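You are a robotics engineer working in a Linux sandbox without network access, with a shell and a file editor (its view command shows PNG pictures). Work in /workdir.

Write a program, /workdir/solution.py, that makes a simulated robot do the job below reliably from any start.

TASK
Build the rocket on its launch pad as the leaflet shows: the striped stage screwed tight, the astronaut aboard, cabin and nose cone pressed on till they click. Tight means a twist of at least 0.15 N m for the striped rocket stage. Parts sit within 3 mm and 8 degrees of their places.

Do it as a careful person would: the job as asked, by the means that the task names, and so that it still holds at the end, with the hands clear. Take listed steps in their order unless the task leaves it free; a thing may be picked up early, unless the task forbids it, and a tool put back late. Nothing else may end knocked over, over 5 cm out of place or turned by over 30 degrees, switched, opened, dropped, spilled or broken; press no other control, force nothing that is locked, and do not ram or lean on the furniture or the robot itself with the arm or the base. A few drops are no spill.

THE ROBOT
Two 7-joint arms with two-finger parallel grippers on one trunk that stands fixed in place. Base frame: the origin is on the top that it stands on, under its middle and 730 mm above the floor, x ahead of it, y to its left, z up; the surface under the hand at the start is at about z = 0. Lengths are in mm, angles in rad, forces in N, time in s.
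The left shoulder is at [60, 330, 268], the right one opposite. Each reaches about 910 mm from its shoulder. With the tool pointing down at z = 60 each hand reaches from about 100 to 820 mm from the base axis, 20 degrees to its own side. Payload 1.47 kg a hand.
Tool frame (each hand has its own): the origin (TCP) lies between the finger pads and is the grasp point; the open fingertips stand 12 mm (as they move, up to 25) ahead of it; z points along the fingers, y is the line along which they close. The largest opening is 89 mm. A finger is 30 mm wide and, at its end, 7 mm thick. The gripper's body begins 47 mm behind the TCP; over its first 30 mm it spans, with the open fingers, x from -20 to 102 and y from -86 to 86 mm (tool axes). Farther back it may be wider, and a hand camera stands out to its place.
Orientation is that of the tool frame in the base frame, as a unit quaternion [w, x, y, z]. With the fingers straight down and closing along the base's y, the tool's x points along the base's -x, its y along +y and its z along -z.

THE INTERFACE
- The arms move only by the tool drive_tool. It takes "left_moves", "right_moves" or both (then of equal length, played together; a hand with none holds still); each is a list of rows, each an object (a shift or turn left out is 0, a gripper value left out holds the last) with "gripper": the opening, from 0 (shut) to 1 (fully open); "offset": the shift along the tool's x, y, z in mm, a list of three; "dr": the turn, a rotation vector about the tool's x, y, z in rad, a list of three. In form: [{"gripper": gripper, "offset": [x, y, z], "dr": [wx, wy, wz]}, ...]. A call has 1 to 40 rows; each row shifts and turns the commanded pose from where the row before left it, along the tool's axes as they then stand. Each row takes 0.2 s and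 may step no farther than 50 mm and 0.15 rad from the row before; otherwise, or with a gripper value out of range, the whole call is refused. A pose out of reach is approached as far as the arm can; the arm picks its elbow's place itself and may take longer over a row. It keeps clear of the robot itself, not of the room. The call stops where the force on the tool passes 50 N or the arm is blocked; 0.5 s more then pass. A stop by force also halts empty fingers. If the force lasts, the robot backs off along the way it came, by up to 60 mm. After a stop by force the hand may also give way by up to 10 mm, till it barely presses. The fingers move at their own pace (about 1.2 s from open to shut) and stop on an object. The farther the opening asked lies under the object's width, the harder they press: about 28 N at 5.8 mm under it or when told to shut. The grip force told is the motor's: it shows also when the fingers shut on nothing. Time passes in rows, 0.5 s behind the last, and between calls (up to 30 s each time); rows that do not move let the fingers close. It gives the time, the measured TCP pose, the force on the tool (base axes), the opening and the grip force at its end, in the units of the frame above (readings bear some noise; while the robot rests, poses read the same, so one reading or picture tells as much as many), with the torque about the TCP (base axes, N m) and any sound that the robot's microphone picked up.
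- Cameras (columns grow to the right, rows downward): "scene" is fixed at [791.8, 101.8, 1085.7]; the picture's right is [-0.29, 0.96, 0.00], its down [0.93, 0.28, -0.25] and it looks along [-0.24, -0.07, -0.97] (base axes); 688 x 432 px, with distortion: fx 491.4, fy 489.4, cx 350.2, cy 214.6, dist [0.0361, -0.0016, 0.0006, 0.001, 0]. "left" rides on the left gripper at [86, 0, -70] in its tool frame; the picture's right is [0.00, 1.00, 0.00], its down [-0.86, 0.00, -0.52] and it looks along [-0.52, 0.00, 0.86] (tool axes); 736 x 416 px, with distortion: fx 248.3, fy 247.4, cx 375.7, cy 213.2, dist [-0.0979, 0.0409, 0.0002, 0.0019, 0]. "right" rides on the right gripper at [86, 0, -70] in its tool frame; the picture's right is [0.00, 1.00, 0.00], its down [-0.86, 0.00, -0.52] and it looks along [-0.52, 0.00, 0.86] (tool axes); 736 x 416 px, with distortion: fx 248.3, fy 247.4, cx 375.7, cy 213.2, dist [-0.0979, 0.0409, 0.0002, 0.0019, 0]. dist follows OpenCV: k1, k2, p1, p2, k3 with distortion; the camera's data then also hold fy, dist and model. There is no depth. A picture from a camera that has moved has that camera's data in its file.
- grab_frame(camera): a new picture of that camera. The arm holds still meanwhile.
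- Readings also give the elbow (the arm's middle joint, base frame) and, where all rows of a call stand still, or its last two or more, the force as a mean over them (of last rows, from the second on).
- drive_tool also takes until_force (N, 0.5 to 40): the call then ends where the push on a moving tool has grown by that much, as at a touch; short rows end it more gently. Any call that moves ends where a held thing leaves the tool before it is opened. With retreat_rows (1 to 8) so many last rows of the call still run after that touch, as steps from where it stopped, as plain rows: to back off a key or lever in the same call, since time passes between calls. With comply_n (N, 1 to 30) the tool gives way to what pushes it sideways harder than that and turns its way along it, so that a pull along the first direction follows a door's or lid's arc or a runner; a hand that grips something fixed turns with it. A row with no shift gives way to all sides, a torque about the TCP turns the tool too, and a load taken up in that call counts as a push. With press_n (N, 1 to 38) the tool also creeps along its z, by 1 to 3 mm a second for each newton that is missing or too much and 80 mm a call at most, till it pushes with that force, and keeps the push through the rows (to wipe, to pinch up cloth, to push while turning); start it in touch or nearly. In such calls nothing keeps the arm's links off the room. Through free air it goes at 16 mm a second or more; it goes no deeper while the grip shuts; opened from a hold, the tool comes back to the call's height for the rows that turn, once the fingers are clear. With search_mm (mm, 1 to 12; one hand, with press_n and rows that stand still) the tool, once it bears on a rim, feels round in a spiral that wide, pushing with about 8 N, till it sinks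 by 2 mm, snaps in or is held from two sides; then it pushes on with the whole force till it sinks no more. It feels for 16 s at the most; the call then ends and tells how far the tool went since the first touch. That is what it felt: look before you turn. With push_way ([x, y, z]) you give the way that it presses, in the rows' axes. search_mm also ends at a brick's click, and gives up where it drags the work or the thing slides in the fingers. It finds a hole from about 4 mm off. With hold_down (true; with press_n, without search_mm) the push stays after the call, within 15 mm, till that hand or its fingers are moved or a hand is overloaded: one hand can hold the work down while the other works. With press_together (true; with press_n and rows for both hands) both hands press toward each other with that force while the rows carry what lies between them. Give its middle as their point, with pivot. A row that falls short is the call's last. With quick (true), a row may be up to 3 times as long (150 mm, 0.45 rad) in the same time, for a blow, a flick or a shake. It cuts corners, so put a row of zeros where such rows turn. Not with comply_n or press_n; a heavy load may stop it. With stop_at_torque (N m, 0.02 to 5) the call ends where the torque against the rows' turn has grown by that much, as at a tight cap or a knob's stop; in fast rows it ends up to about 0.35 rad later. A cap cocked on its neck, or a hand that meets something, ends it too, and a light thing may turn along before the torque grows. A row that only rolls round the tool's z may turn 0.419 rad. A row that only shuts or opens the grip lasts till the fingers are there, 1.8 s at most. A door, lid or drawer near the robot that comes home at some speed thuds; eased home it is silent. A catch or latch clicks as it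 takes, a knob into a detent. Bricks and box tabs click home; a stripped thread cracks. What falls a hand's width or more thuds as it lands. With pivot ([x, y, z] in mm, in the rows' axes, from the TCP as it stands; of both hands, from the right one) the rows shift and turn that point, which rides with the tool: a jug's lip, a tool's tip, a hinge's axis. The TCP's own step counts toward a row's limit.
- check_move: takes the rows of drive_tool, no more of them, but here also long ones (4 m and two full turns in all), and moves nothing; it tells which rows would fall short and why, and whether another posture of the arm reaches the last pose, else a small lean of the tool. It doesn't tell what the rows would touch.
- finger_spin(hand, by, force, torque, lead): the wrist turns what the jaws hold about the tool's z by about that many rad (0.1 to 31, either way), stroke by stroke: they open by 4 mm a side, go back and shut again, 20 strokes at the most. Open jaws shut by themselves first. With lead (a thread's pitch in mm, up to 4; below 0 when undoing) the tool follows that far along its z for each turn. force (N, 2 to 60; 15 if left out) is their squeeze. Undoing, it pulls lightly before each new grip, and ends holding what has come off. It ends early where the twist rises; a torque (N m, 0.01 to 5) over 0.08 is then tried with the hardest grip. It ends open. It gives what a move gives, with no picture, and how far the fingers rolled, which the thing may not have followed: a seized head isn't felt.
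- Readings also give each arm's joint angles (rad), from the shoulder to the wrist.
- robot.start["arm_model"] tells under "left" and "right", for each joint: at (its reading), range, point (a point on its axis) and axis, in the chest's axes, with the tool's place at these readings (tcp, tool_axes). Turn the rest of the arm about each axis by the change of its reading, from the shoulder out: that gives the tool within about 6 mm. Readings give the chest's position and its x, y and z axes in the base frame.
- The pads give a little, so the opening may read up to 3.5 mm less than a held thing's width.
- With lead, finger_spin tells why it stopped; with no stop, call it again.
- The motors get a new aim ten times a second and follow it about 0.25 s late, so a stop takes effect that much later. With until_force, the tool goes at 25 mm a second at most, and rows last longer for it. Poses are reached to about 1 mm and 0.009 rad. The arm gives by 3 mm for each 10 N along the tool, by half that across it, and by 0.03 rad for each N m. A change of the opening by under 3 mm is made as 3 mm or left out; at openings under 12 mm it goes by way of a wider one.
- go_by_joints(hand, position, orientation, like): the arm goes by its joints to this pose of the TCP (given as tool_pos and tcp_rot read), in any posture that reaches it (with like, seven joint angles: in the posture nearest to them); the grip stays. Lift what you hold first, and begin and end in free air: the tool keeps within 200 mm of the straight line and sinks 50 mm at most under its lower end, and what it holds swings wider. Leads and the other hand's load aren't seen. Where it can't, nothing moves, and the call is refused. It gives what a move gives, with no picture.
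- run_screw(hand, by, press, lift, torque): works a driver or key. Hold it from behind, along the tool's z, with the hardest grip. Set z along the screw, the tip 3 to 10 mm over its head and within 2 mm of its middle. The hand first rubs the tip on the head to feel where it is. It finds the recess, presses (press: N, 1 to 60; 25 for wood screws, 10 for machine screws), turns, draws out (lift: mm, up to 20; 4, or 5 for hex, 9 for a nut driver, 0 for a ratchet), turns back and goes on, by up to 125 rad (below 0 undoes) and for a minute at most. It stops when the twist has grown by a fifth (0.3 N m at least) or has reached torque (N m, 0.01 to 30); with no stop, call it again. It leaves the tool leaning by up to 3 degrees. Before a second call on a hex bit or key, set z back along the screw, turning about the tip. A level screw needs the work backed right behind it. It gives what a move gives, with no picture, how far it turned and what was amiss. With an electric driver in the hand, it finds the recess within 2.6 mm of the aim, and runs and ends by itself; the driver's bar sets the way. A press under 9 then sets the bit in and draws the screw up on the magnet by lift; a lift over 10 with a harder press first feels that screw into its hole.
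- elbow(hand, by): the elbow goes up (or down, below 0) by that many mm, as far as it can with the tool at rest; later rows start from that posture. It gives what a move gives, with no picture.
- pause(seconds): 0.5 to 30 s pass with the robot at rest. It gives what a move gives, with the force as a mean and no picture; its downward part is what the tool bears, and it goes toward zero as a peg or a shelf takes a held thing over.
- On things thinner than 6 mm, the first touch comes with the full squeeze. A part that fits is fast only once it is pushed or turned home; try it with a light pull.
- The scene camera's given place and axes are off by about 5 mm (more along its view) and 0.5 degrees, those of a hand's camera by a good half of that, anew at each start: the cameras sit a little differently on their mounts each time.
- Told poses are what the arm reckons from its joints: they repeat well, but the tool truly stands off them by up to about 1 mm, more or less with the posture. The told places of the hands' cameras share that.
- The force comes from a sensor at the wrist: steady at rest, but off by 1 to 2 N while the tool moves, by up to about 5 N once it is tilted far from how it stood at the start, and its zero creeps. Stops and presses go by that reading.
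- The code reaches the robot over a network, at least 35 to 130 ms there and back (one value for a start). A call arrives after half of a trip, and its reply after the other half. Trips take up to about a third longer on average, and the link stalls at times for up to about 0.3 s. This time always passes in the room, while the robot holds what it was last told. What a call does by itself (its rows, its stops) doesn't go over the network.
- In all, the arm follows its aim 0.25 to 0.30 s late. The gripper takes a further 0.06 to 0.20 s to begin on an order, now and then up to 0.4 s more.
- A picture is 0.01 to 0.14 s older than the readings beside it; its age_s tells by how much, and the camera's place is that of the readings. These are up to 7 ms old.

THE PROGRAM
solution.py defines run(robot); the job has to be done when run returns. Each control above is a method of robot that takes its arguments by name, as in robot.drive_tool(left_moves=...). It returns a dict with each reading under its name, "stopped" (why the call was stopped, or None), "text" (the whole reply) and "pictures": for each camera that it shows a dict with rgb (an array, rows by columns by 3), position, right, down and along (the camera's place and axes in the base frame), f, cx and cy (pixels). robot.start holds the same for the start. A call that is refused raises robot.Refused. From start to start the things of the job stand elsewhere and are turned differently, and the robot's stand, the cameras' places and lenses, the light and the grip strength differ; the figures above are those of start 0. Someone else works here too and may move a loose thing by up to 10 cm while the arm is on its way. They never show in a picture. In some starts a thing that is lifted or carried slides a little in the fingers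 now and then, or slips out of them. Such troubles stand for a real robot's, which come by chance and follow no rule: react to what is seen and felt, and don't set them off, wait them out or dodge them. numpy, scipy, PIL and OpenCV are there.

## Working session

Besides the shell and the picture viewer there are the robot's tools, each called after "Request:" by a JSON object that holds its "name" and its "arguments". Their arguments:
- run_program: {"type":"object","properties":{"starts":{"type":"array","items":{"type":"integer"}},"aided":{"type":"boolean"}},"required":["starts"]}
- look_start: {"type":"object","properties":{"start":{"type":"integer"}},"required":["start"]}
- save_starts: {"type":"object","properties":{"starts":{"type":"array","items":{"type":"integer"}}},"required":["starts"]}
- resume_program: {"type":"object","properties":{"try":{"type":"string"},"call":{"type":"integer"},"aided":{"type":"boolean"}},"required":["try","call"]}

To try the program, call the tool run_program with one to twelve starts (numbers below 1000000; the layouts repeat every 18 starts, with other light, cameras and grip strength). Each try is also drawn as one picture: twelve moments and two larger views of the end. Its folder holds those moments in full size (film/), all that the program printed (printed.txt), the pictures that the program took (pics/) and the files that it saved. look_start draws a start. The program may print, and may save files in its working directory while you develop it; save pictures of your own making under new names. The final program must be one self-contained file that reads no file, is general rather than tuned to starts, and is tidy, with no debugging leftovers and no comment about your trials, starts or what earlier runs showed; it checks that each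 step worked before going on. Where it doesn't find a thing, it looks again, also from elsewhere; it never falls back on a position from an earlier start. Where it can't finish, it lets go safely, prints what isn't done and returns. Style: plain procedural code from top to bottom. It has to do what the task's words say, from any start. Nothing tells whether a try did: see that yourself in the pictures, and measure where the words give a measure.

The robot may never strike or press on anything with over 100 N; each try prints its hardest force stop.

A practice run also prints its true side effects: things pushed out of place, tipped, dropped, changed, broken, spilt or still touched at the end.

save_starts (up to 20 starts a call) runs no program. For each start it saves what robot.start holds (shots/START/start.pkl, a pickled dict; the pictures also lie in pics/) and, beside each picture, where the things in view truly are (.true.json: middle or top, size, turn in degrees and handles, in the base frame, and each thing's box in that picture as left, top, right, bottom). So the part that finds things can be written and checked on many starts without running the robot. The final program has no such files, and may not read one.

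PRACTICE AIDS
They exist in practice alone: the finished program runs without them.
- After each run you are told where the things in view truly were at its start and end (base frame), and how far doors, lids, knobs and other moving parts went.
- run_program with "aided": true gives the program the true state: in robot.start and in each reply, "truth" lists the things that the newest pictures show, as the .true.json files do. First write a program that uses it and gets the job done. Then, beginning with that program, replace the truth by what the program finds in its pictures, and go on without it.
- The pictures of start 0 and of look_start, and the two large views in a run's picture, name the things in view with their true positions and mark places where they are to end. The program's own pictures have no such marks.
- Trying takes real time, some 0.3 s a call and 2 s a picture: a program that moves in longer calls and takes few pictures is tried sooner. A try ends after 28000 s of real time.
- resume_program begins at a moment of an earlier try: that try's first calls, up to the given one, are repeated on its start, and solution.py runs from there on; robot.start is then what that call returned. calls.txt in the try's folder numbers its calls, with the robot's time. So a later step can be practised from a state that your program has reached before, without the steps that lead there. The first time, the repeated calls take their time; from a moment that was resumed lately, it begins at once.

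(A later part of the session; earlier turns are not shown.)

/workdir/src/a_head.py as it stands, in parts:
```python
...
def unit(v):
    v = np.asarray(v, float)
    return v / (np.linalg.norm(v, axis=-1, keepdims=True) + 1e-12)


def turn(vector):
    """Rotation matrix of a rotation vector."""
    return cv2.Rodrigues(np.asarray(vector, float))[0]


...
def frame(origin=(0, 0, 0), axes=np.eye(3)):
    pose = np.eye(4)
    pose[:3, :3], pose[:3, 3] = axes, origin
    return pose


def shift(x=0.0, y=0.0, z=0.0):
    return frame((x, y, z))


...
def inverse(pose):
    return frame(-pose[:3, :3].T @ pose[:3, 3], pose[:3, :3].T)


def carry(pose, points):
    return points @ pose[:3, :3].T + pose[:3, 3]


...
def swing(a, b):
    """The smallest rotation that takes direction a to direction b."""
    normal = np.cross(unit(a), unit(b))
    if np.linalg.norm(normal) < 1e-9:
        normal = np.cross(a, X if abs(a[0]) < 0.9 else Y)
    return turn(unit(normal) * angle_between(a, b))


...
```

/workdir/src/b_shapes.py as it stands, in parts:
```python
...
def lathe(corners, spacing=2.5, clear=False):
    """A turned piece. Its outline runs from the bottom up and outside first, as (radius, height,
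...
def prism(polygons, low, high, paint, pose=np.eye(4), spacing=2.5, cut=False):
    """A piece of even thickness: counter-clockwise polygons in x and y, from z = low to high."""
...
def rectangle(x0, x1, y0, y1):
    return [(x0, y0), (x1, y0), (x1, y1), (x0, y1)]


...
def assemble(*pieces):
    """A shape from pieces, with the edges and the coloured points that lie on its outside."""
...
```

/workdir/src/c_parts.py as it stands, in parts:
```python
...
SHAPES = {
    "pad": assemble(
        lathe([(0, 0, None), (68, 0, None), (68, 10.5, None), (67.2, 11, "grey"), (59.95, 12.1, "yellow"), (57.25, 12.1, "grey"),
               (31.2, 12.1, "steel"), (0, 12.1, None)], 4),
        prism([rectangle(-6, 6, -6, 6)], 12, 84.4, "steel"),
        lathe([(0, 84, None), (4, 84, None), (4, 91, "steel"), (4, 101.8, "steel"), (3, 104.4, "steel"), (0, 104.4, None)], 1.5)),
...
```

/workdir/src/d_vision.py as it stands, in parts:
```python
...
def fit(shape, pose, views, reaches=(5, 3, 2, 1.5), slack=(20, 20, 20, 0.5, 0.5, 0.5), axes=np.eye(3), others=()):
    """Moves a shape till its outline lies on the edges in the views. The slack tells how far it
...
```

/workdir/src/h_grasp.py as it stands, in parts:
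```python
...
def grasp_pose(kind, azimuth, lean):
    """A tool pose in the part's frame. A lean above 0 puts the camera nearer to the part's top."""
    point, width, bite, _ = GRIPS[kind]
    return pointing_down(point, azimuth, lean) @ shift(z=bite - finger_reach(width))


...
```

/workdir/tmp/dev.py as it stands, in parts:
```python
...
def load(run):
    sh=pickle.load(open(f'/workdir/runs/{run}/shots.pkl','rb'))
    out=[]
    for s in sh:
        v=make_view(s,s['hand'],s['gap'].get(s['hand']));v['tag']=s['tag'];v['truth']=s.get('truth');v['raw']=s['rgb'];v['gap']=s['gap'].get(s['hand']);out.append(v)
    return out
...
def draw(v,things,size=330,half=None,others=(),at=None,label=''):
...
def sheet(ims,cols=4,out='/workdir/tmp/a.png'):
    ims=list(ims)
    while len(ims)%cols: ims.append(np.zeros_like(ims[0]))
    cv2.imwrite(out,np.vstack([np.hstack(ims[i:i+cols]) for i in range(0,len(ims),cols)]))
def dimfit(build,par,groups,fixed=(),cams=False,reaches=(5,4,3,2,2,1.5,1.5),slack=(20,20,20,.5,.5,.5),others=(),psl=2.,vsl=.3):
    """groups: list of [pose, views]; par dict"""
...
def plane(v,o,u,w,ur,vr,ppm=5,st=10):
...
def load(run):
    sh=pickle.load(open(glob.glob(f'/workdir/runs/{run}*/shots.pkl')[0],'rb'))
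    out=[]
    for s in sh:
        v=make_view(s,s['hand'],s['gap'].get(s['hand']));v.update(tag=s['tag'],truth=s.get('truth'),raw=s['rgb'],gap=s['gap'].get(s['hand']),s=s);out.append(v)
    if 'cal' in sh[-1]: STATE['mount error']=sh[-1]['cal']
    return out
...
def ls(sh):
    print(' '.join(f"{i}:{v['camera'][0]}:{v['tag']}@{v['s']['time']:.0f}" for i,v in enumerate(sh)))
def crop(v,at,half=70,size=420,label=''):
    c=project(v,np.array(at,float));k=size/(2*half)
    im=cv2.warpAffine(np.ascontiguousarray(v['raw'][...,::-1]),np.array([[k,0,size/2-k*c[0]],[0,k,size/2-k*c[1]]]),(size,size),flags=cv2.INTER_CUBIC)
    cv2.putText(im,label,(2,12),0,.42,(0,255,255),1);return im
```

Request:
{"name": "resume_program", "arguments": {"try": "012_start0", "call": 333, "aided": true}}

```text
start 0: the program crashed; ended at 580 s after 89 calls; force stops 0; side effects: rocket nose is still touched; picture: runs/013_start0/film.png
truly, at the start (base frame, mm): launch pad middle [457.0, 16.0, 52.0], turned 115.0 degrees; rocket nozzle middle [441.0, -149.0, 12.0], turned -55.0 degrees; slotted tail section middle [431.0, -313.0, 34.0], turned -164.0 degrees; locking ring middle [534.0, -254.0, 17.0], turned 102.0 degrees; rocket fin middle [587.0, 275.0, 43.0], turned 85.0 degrees; rocket fin middle [537.0, 279.0, 43.0], turned 85.0 degrees; rocket fin middle [488.0, 283.0, 43.0], turned 85.0 degrees; rocket fin middle [438.0, 287.0, 43.0], turned 85.0 degrees; astronaut figure middle [451.0, 170.0, 23.0], turned -25.0 degrees; striped rocket stage middle [647.0, -34.0, 29.0], turned 164.0 degrees; rocket cabin middle [592.0, 122.0, 20.0], turned 91.0 degrees; nose cone middle [398.0, 404.0, 31.0], turned -147.0 degrees; toy rocket leaflet middle [174.0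, 6.0, 133.0], turned 89.0 degrees; hull board middle [491.0, -296.0, 6.0], turned 88.0 degrees; fin board middle [527.0, 341.0, 17.0], turned 85.0 degrees
truly, at the end (base frame, mm): launch pad middle [452.0, 14.0, 52.0], turned 109.0 degrees; rocket nozzle middle [452.0, 14.0, 24.0], turned -73.0 degrees; slotted tail section middle [452.0, 14.0, 58.0], turned -161.0 degrees; locking ring middle [452.0, 14.0, 85.0], turned 104.0 degrees; rocket fin middle [418.0, 3.0, 49.0], turned -161.0 degrees; rocket fin middle [464.0, -20.0, 49.0], turned -71.0 degrees; rocket fin middle [486.0, 26.0, 49.0], turned 19.0 degrees; rocket fin middle [441.0, 48.0, 49.0], turned 109.0 degrees; astronaut figure middle [447.0, 22.0, 177.0], turned -76.0 degrees; striped rocket stage middle [452.0, 14.0, 118.0], turned 165.0 degrees; rocket cabin middle [452.0, 14.0, 161.0], turned 95.0 degrees; nose cone middle [397.0, 405.0, 67.0], turned -145.0 degrees; fin board middle [525.0, 341.0, 17.0], turned 85.0 degrees; green test lead middle [381.0, 590.0, 3.0]; green lead plug middle [281.0, 552.0, 7.0], turned 90.0 degrees; green lead plug middle [281.0, 628.0, 7.0], turned 90.0 degrees
[ 0.02  0.08 -0.05] rot deg [0.02 0.13 0.13]
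   base cabin [-0.21  0.01 -0.02] rot deg [0. 0. 0.]
   . 544.0 drive_tool left  [452.0, 13.8, 240.8] F [0.1, 0.0, 0.3] gap 16.0 
   . 546.5 drive_tool left {'until_force': 5} [452.1, 13.3, 213.7] F [-0.3, 0.4, 1.2] gap 16.0 stopped in row 9 (left hand): the force on the tool changed by as much as was asked; the commanded pose now lies on the row's line, as far along as the tool got
   left over [ 0.43 -0.52  3.34] rot deg [0. 0. 0.]
   seated astronaut [ 1.09  3.15 -3.29] rot deg [10.92 -2.75 -2.72]
== checkpoint astronaut time 554.9 call 70
===== nose
[np.float32(0.12), np.float32(0.17), np.float32(0.13), np.float32(0.12), np.float32(0.21), np.float32(0.24), np.float32(0.67), np.float32(0.66), np.float32(0.22), np.float32(0.16), np.float32(0.13), np.float32(0.11)]
   seen nose [425.88 410.75  45.89] rot deg [142.01  -0.11 -87.83]
   grasp cost 8.711874850846298
   close [-0.07 -0.15 -0.09] rot deg [-0.14 -0.1  -6.12]
   gripped nose 54.8 [0.3, -0.4, -0.1] 27.3
   in hand, free [-1.4  0.3  1. ] rot deg [-0.01  0.95  0.04]
real 132 cpu 7 pictures 26
Traceback (most recent call last):
  File "solution.py", line 1029, in run
    try: _run(_Counting(robot))
         ~~~~^^^^^^^^^^^^^^^^^^
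  File "solution.py", line 956, in run
    put(name)
    ~~~^^^^^^
  File "solution.py", line 918, in put
    goal = bring(hand, name, 0)
  File "solution.py", line 889, in bring
    k = visit(hand, hovers, 3)
  File "solution.py", line 718, in visit
    travel(hand, choices[k], targets[k])
    ~~~~~~^^^^^^^^^^^^^^^^^^^^^^^^^^^^^^
  File "solution.py", line 646, in travel
    reply = act("go_by_joints", hand=hand, position=second[:3, 3].tolist(), orientation=[w, x, y, z], like=posture.tolist())
  File "solution.py", line 974, in act
    r = _act(control, **a)
  File "solution.py", line 550, in act
    STATE["now"] = getattr(STATE["robot"], control)(**arguments)
                   ~~~~~~~~~~~~~~~~~~~~~~~~~~~~~~~~^^^^^^^^^^^^^
  File "solution.py", line 1021, in call
    return f(**a)
Refused: it found no way there; nothing moved
```

```bash
cd /workdir; cat runs/013_start0/printed.txt | cut -c1-200 | sed 's/drive_tool right//' | head -60
```

```text
   pad moved [-0.27 -0.85 -0.  ] rot deg [-0. -0. -0.]
===== cabin
   seen cabin [591.14 121.61  -0.57] rot deg [-0.48 -0.16 94.56]
   grasp cost 0.08471569545733644
   close [-0.14  0.03 -0.07] rot deg [  0.18  -0.08 -11.82]
   gripped cabin 47.6 [0.0, 0.2, 0.6] 27.6
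   in hand, free [ 0.38  0.19 -0.63] rot deg [-0.06  0.18 -0.01]
   in hand, tight [-0.05  0.13 -0.12] rot deg [-0.08  0.07 -0.08]
   in hand, free [ 0.31  0.07 -0.38] rot deg [ 0.03  0.06 -0.  ]
   in hand, tight [ 0.05  0.03 -0.09] rot deg [-0.01  0.01  0.01]
   base stage [-0.48 -0.53  0.02] rot deg [ 0. -0. -0.]
   . 501.0 drive_tool left  [451.6, 13.9, 185.3] F [-0.1, -0.2, -0.3] gap 47.6 
   . 502.5 drive_tool left {'until_force': 5} [452.0, 13.6, 176.7] F [-0.2, 0.1, 0.9] gap 47.6 stopped in row 3 (left hand): the force on the tool changed by as much as was asked; the commanded pose n
   left over [ 0.31 -0.04  0.98] rot deg [0. 0. 0.]
   . 503.9 drive_tool left  [451.8, 13.9, 176.5] F [0.2, 0.5, 6.4] gap 47.6 
   . 504.7 drive_tool left  [451.7, 14.0, 176.4] F [0.4, -0.3, 7.7] gap 47.6 
   left over [0.01 0.36 0.68] rot deg [0. 0. 0.]
   . 505.8 drive_tool left  [451.8, 14.3, 176.4] F [-0.2, -0.7, 12.0] gap 47.6 
   . 506.6 drive_tool left  [451.7, 14.4, 176.4] F [0.4, 0.0, 13.2] gap 47.6 
   left over [0.01 0.76 0.68] rot deg [0. 0. 0.]
   . 507.9 drive_tool left  [451.8, 14.4, 176.3] F [0.3, 0.0, 18.5] gap 47.6 
   left over [0.11 0.76 0.58] rot deg [0. 0. 0.]
   . 509.8 drive_tool left  [451.9, 14.3, 176.5] F [0.7, -0.1, 5.3] gap 47.6 
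   . 510.9 drive_tool left  [451.8, 14.3, 176.6] F [0.5, 0.1, 1.3] gap 47.6 
   seated cabin [ 0.14 -0.22  0.84] rot deg [-0.53  0.33  0.85]
== checkpoint cabin time 519.8 call 41
===== astronaut
   seen astronaut [449.28 169.25   0.24] rot deg [ -0.45   0.56 -28.99]
   grasp cost 1.1597658090456093
   close [-0.04 -0.13 -0.02] rot deg [0.11 0.3  5.09]
   gripped astronaut 16.0 [-0.4, 0.3, 0.3] 27.7
   in hand, free [-0.64  0.23  1.55] rot deg [0.17 0.06 0.01]
   in hand, free [ 1.25  0.09 -1.4 ] rot deg [-0.06 -0.17  0.02]
   in hand, tight [ 0.02  0.08 -0.05] rot deg [0.02 0.13 0.13]
   base cabin [-0.21  0.01 -0.02] rot deg [0. 0. 0.]
   . 544.0 drive_tool left  [452.0, 13.8, 240.8] F [0.1, 0.0, 0.3] gap 16.0 
   . 546.5 drive_tool left {'until_force': 5} [452.1, 13.3, 213.7] F [-0.3, 0.4, 1.2] gap 16.0 stopped in row 9 (left hand): the force on the tool changed by as much as was asked; the commanded pose n
   left over [ 0.43 -0.52  3.34] rot deg [0. 0. 0.]
   seated astronaut [ 1.09  3.15 -3.29] rot deg [10.92 -2.75 -2.72]
== checkpoint astronaut time 554.9 call 70
===== nose
[np.float32(0.12), np.float32(0.17), np.float32(0.13), np.float32(0.12), np.float32(0.21), np.float32(0.24), np.float32(0.67), np.float32(0.66), np.float32(0.22), np.float32(0.16), np.float32(0.13), n
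   seen nose [425.88 410.75  45.89] rot deg [142.01  -0.11 -87.83]
   grasp cost 8.711874850846298
   close [-0.07 -0.15 -0.09] rot deg [-0.14 -0.1  -6.12]
   gripped nose 54.8 [0.3, -0.4, -0.1] 27.3
   in hand, free [-1.4  0.3  1. ] rot deg [-0.01  0.95  0.04]
real 132 cpu 7 pictures 26
Traceback (most recent call last):
  File "solution.py", line 1029, in run
    try: _run(_Counting(robot))
         ~~~~^^^^^^^^^^^^^^^^^^
  File "solution.py", line 956, in run
    put(name)
    ~~~^^^^^^
  File "solution.py", line 918, in put
```

```bash
cd /workdir; cat > tmp/t9.py <<'E'
exec(open('/workdir/tmp/dev.py').read())
sh=load('013');ls(sh)
ims=[]
for i in (1,2,3,5,7,8): 
    v=sh[i];ims.append(crop(v,carry(sh[max(i,3)]['s']['things']['cabin'],np.array([0,0,20.])) if i<4 else [452,14,160],60 if i!=7 else 85,400,str(i)))
for i in (13,15,16,17,18,19):
    v=sh[i];ims.append(crop(v,[449,169,23] if i==13 else [452,14,175+(i==15)*20],[50,100,85,70,60,60][len(ims)-6],400,str(i)))
sheet(ims,4)
E
python3 tmp/t9.py
```

```text
0:r:run@472 1:l:inspect@480 2:l:inspect@482 3:l:fetch@488 4:l:look_in_hand@494 5:l:look_in_hand@500 6:l:put@502 7:l:put@508 8:l:put@514 9:l:inspect@516 10:l:inspect@519 11:l:inspect@524 12:l:inspect@528 13:l:fetch@533 14:l:look_in_hand@538 15:l:look_in_hand@543 16:l:put@546 17:l:put@549 18:l:inspect@551 19:l:inspect@554 20:l:inspect@557 21:l:inspect@560 22:l:inspect@564 23:l:inspect@567 24:l:fetch@573 25:l:look_in_hand@579
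```

View /workdir/tmp/a.png

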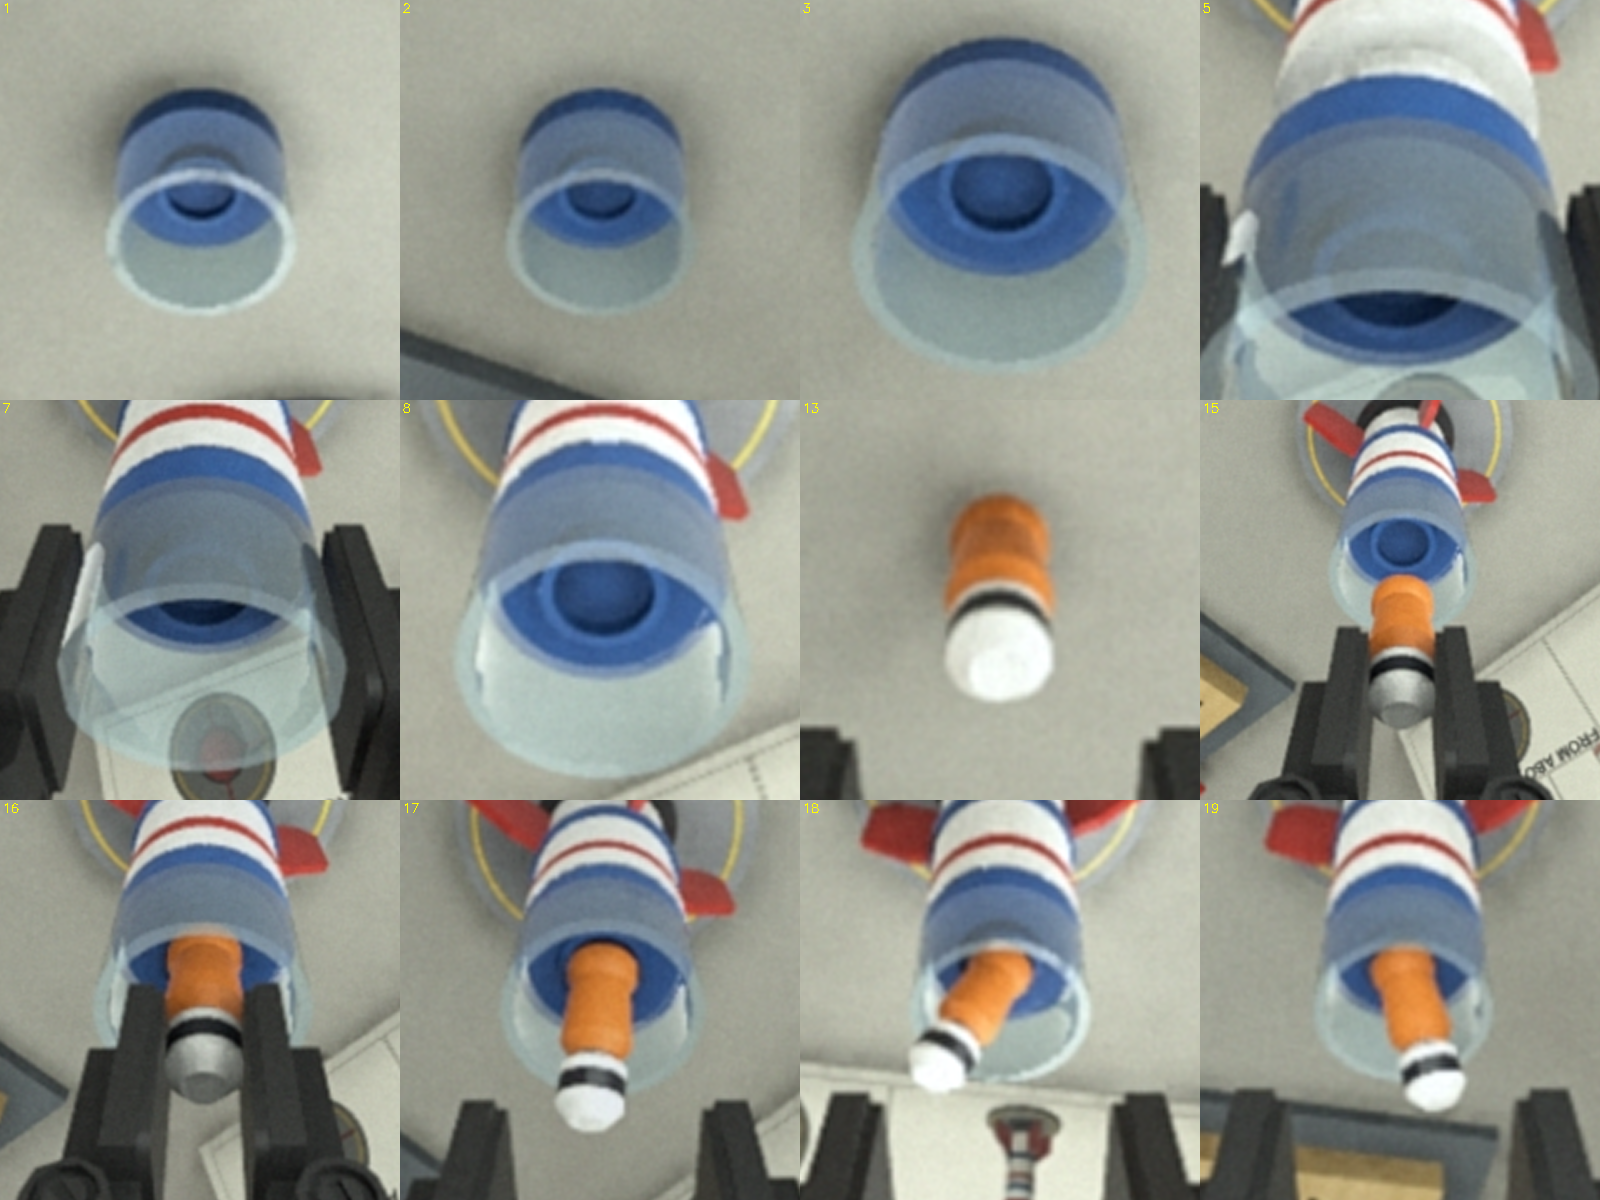

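```bash
cd /workdir; cat >> tmp/dev.py <<'E'
def rel(sh,i,j,h):
    v=dict(sh[j]);T=v['tool'] if v['camera']==h else v['s']['aim'][h]
    D=sh[i]['tool']@inverse(T);v['told']=D@v['told'];v['blockers']=[(a,D@b,c) for a,b,c in v['blockers']];return v
E
cat > tmp/t11.py <<'E'
exec(open('/workdir/tmp/dev.py').read())
sh=load('013');s8=load('008');s9=load('009')
v=sh[13];p=v['s']['things']['astronaut'];v2=sh[14];p2=v2['s']['things']['astronaut']
ims=[plane(v,p[:3,3],v['tool'][:3,1],Z,(-25,25),(-10,60),7,5)]
for i in (18,19):
    ims.append(cv2.resize(crop(sh[i],[447,22,177],35,490),(490,490))[:,70:420])
ims.append(crop(v2,carry(v2['tool'],np.array([0,0,33.])),50,490)[:,70:420])
for i in (26,27,35,36):
    ims.append(crop(s8[i],[457,16,50],45,490)[:,70:420])
sheet(ims,4)
E
python3 tmp/t11.py
```

```text
(no output)
```

View /workdir/tmp/a.png

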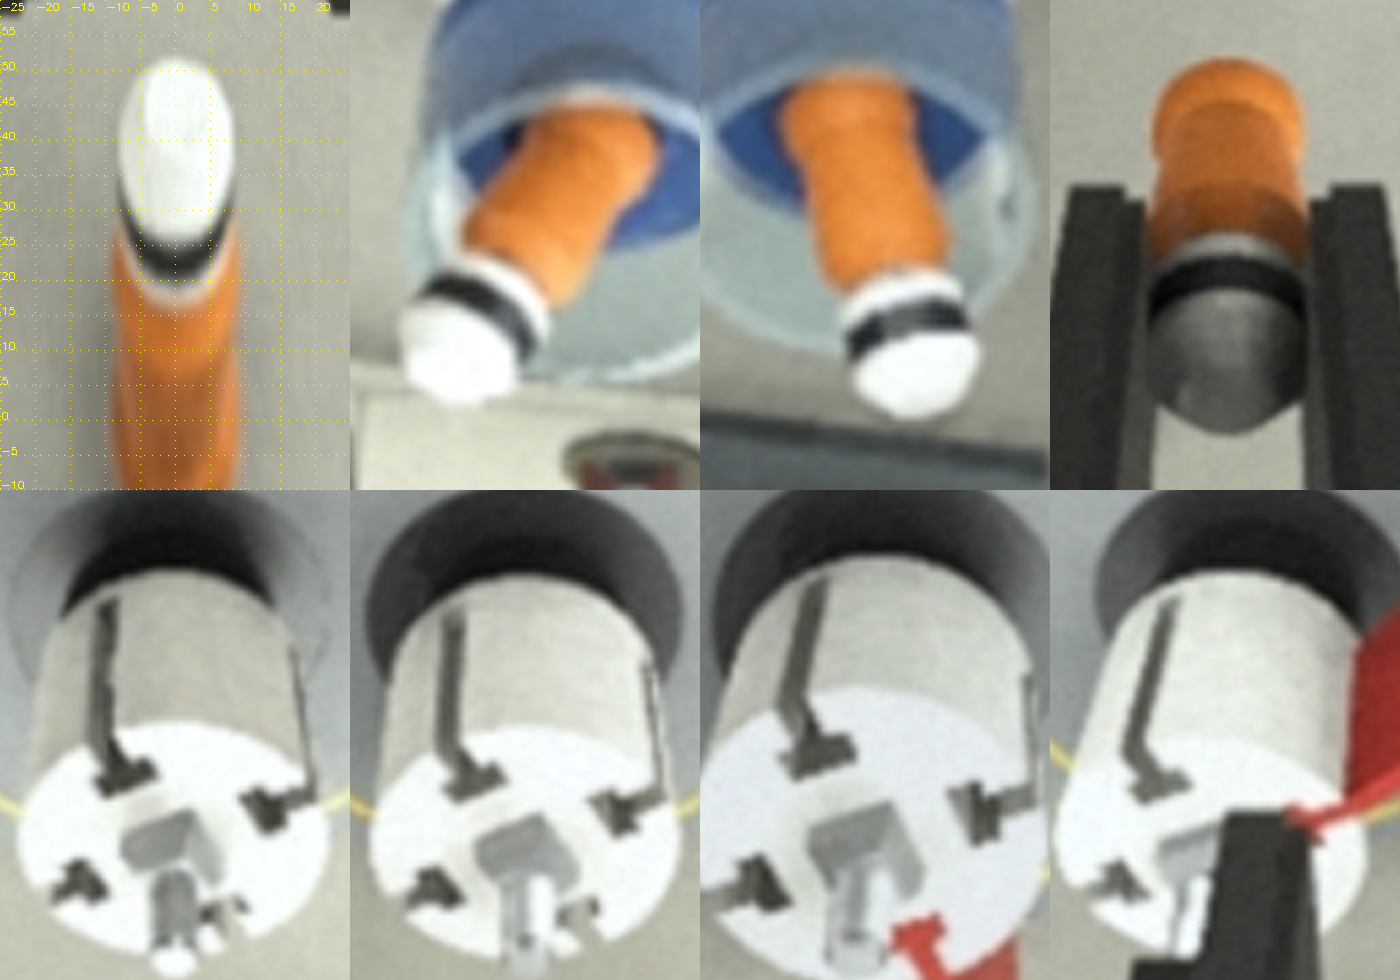

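```bash
cd /workdir; cat > tmp/t11.py <<'E'
exec(open('/workdir/tmp/dev.py').read())
s8=load('008');s9=load('009');sh=load('013')
def astro(r0,h0,r1,h1,r2,h2,r3,h3,rn,hn,r4,h4,r5,h5,r6,h6,r7,h7,r8,H):
    return assemble(lathe([(0,0,'orange'),(r0,0,'orange'),(r0,h0,'orange'),(r1,h1,'orange'),(r2,h2,'orange'),(r3,h3,'orange'),(rn,hn,'white'),(r4,h4,'white'),(r5,h5,'black'),(r6,h6,'white'),(r7,h7,'white'),(r8,H,'white'),(0,H,None)],1.2))
par=dict(r0=9,h0=4,r1=7.5,h1=7,r2=8.5,h2=22,r3=8,h3=26,rn=5.5,hn=30,r4=7.5,h4=32.5,r5=8.1,h5=35.2,r6=8.1,h6=39.6,r7=7,h7=43,r8=4,H=46)
lean=shift(447,22,177)@frame(axes=swing(Z,unit([-5,8,23])))@shift(z=-23)
G=[[sh[13]['s']['things']['astronaut'],[sh[11],sh[12],sh[13]]],[sh[14]['tool']@inverse(grasp_pose('astronaut',0,0)),[sh[14],rel(sh,14,15,'left')]],[lean,sh[17:20]]]
cab=[(SHAPES['cabin'],sh[17]['s']['things']['cabin'],.5)]
G[2][0]=fit(SHAPES['astronaut'],lean,G[2][1],(8,5,3,2),others=cab)
s=dimfit(astro,par,G,fixed=('H',),others=cab,reaches=(2.5,2,2,1.5,1.5,1.5,1),psl=.6)
print('in hand',(inverse(sh[14]['tool'])@G[1][0])[:3,3],inverse(grasp_pose('astronaut',0,0))[:3,3])
ims=[draw(v,[(s,g[0])],300,others=cab) for g in G for v in g[1]]
def tail(R,H,fl,a,b,w,n,q):
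    T=np.array([(a,-w),(b,-w),(b,-n),(23.9,-n),(23.9,n),(b,n),(b,w),(a,w)])
    return assemble(lathe([(0,0,'white'),(R,0,'white'),(R,H,'white'),(0,H,None)]),prism([T@turn(k*np.pi/2*Z)[:2,:2] for k in range(4)],fl,H+.01,'white',cut=True),prism([rectangle(-q,q,-q,q)],-.01,H+.01,'white',cut=True))
G=[[s8[21]['s']['things']['tail'],s8[19:22]],[s8[22]['tool']@inverse(s8[21]['tool']@shift(z=45))@s8[21]['s']['things']['tail'],[s8[22],rel(s8,22,23,'right')]],[s8[28]['s']['things']['tail'],s8[25:28]]]
pad=[(SHAPES['pad'],s8[25]['s']['things']['pad'],.5)]
s=dimfit(tail,dict(R=24.1,H=44,fl=5,a=13.1,b=18,w=4.9,n=2.3,q=6.2),G,fixed=('H',),others=pad,reaches=(3,2,2,1.5,1.5))
ims+=[draw(v,[(s,g[0])],300,others=pad) for g in G for v in g[1]][::2]
def ring(R,H,r): return assemble(lathe([(r,0,'blue'),(R,0,'blue'),(R,H,'blue'),(r,H,None)]))
G=[[s9[26]['s']['things']['ring'],s9[24:27]],[s9[27]['tool']@inverse(grasp_pose('ring',0,0)),[s9[27],rel(s9,27,28,'right')]]]
s=dimfit(ring,dict(R=26,H=10,r=8.8),G,reaches=(3,2,2,1.5,1.5));print('in hand',(inverse(s9[27]['tool'])@G[1][0])[:3,3],inverse(grasp_pose('ring',0,0))[:3,3])
ims+=[draw(v,[(s,g[0])],300) for g in G for v in g[1]][2:4]
def noz(r,R,h,R2,H): return assemble(lathe([(r,0,'black'),(R,0,'black'),(R,h,'black'),(R2,H,'black'),(r,H,None)],2))
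G=[[s8[12]['s']['things']['nozzle'],s8[10:13]],[s8[13]['tool']@inverse(grasp_pose('nozzle',0,0)),[s8[13],rel(s8,13,14,'right')]],[s8[19]['s']['things']['nozzle'],s8[16:19]]]
s=dimfit(noz,dict(r=8.8,R=20.8,h=6,R2=14,H=24),G,others=pad,reaches=(3,2,2,1.5,1.5));print('in hand',(inverse(s8[13]['tool'])@G[1][0])[:3,3],inverse(grasp_pose('nozzle',0,0))[:3,3])
ims+=[draw(v,[(s,g[0])],300) for g in G for v in g[1]][2:4]
def nose(ri,R,R1,R2,R3,R4,R5,R6,R7,H,rh,d):
    return assemble(lathe([(ri,0,'red'),(R,0,'red'),(R1,10,'red'),(R2,20,'red'),(R3,30,'red'),(R4,40,'red'),(R5,50,'red'),(R6,60,'red'),(R7,H,'red'),(0,H,None),(0,30,None),(rh,30,None),(rh,d,'red'),(ri,d,None)]))
G=[[sh[24]['s']['things']['nose'],sh[20:25]],[sh[25]['s']['things']['nose'],[sh[25]]]]
G[1][0]=shift(z=35)@G[0][0]
s=dimfit(nose,dict(ri=25,R=27.5,R1=27.6,R2=26.3,R3=23.4,R4=19.4,R5=14.6,R6=8.5,R7=1.2,H=69.3,rh=12.3,d=7.3),G,reaches=(3,2,2,1.5,1.5))
ims+=[draw(v,[(s,g[0])],300) for g in G for v in g[1]][2:]
sheet(ims,5)
E
python3 tmp/t11.py
```

```text
{'r0': 8.89, 'h0': 4.66, 'r1': 7.75, 'h1': 8.61, 'r2': 8.62, 'h2': 22.23, 'r3': 8.83, 'h3': 24.18, 'rn': 5.67, 'hn': 29.85, 'r4': 6.72, 'h4': 32.34, 'r5': 7.96, 'h5': 34.92, 'r6': 7.69, 'h6': 39.51, 'r7': 8.06, 'h7': 41.5, 'r8': 4.34, 'H': 46.0} mad px 0.235 view shifts rms [0.04 0.04 0.05]
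  pose [448.9  169.17  -0.08] axis [ 0.02 -0.    1.  ] yaw -29.5
  pose [448.96 169.4   36.1 ] axis [ 0.03 -0.01  1.  ] yaw 178.7
  pose [451.9   13.33 156.16] axis [-0.27  0.39  0.88] yaw -3.9
in hand [ 0.44  0.2  55.8 ] [ 0.   0.  56.2]
{'R': 24.16, 'H': 44.0, 'fl': 4.5, 'a': 13.23, 'b': 17.9, 'w': 4.88, 'n': 2.28, 'q': 6.13} mad px 0.24 view shifts rms [0.1  0.07 0.04]
  pose [ 429.93 -313.06   11.59] axis [ 0. -0.  1.] yaw -164.2
  pose [ 429.29 -312.97   46.61] axis [-0. -0.  1.] yaw -164.3
  pose [456.16  16.29  35.55] axis [-0. -0.  1.] yaw -155.3
{'R': 25.99, 'H': 9.69, 'r': 8.77} mad px 0.123 view shifts rms [0.07 0.02 0.03]
  pose [ 533.45 -253.83   11.96] axis [0. 0. 1.] yaw 106.7
  pose [ 532.78 -253.69   47.32] axis [0.01 0.01 1.  ] yaw -142.1
in hand [-1.03  0.17 23.5 ] [ 0.    0.   24.51]
{'r': 8.63, 'R': 20.65, 'h': 8.27, 'R2': 13.98, 'H': 23.94} mad px 0.156 view shifts rms [0.04 0.06 0.05]
  pose [ 440.29 -148.92    0.21] axis [ 0. -0.  1.] yaw -60.0
  pose [ 439.8  -148.41   36.18] axis [-0. -0.  1.] yaw -94.6
  pose [455.82  16.03  12.08] axis [-0. -0.  1.] yaw -57.8
in hand [ 0.13  0.2  24.94] [ 0.    0.   25.93]
{'ri': 24.28, 'R': 27.42, 'R1': 27.7, 'R2': 26.05, 'R3': 23.22, 'R4': 19.22, 'R5': 14.48, 'R6': 8.47, 'R7': 1.09, 'H': 69.49, 'rh': 12.15, 'd': 6.86} mad px 0.318 view shifts rms [0.06 0.06 0.06]
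  pose [425.7  410.7   45.82] axis [-0.88 -0.19 -0.43] yaw -13.7
  pose [426.81 411.78  80.59] axis [-0.88 -0.2  -0.43] yaw -13.8
```

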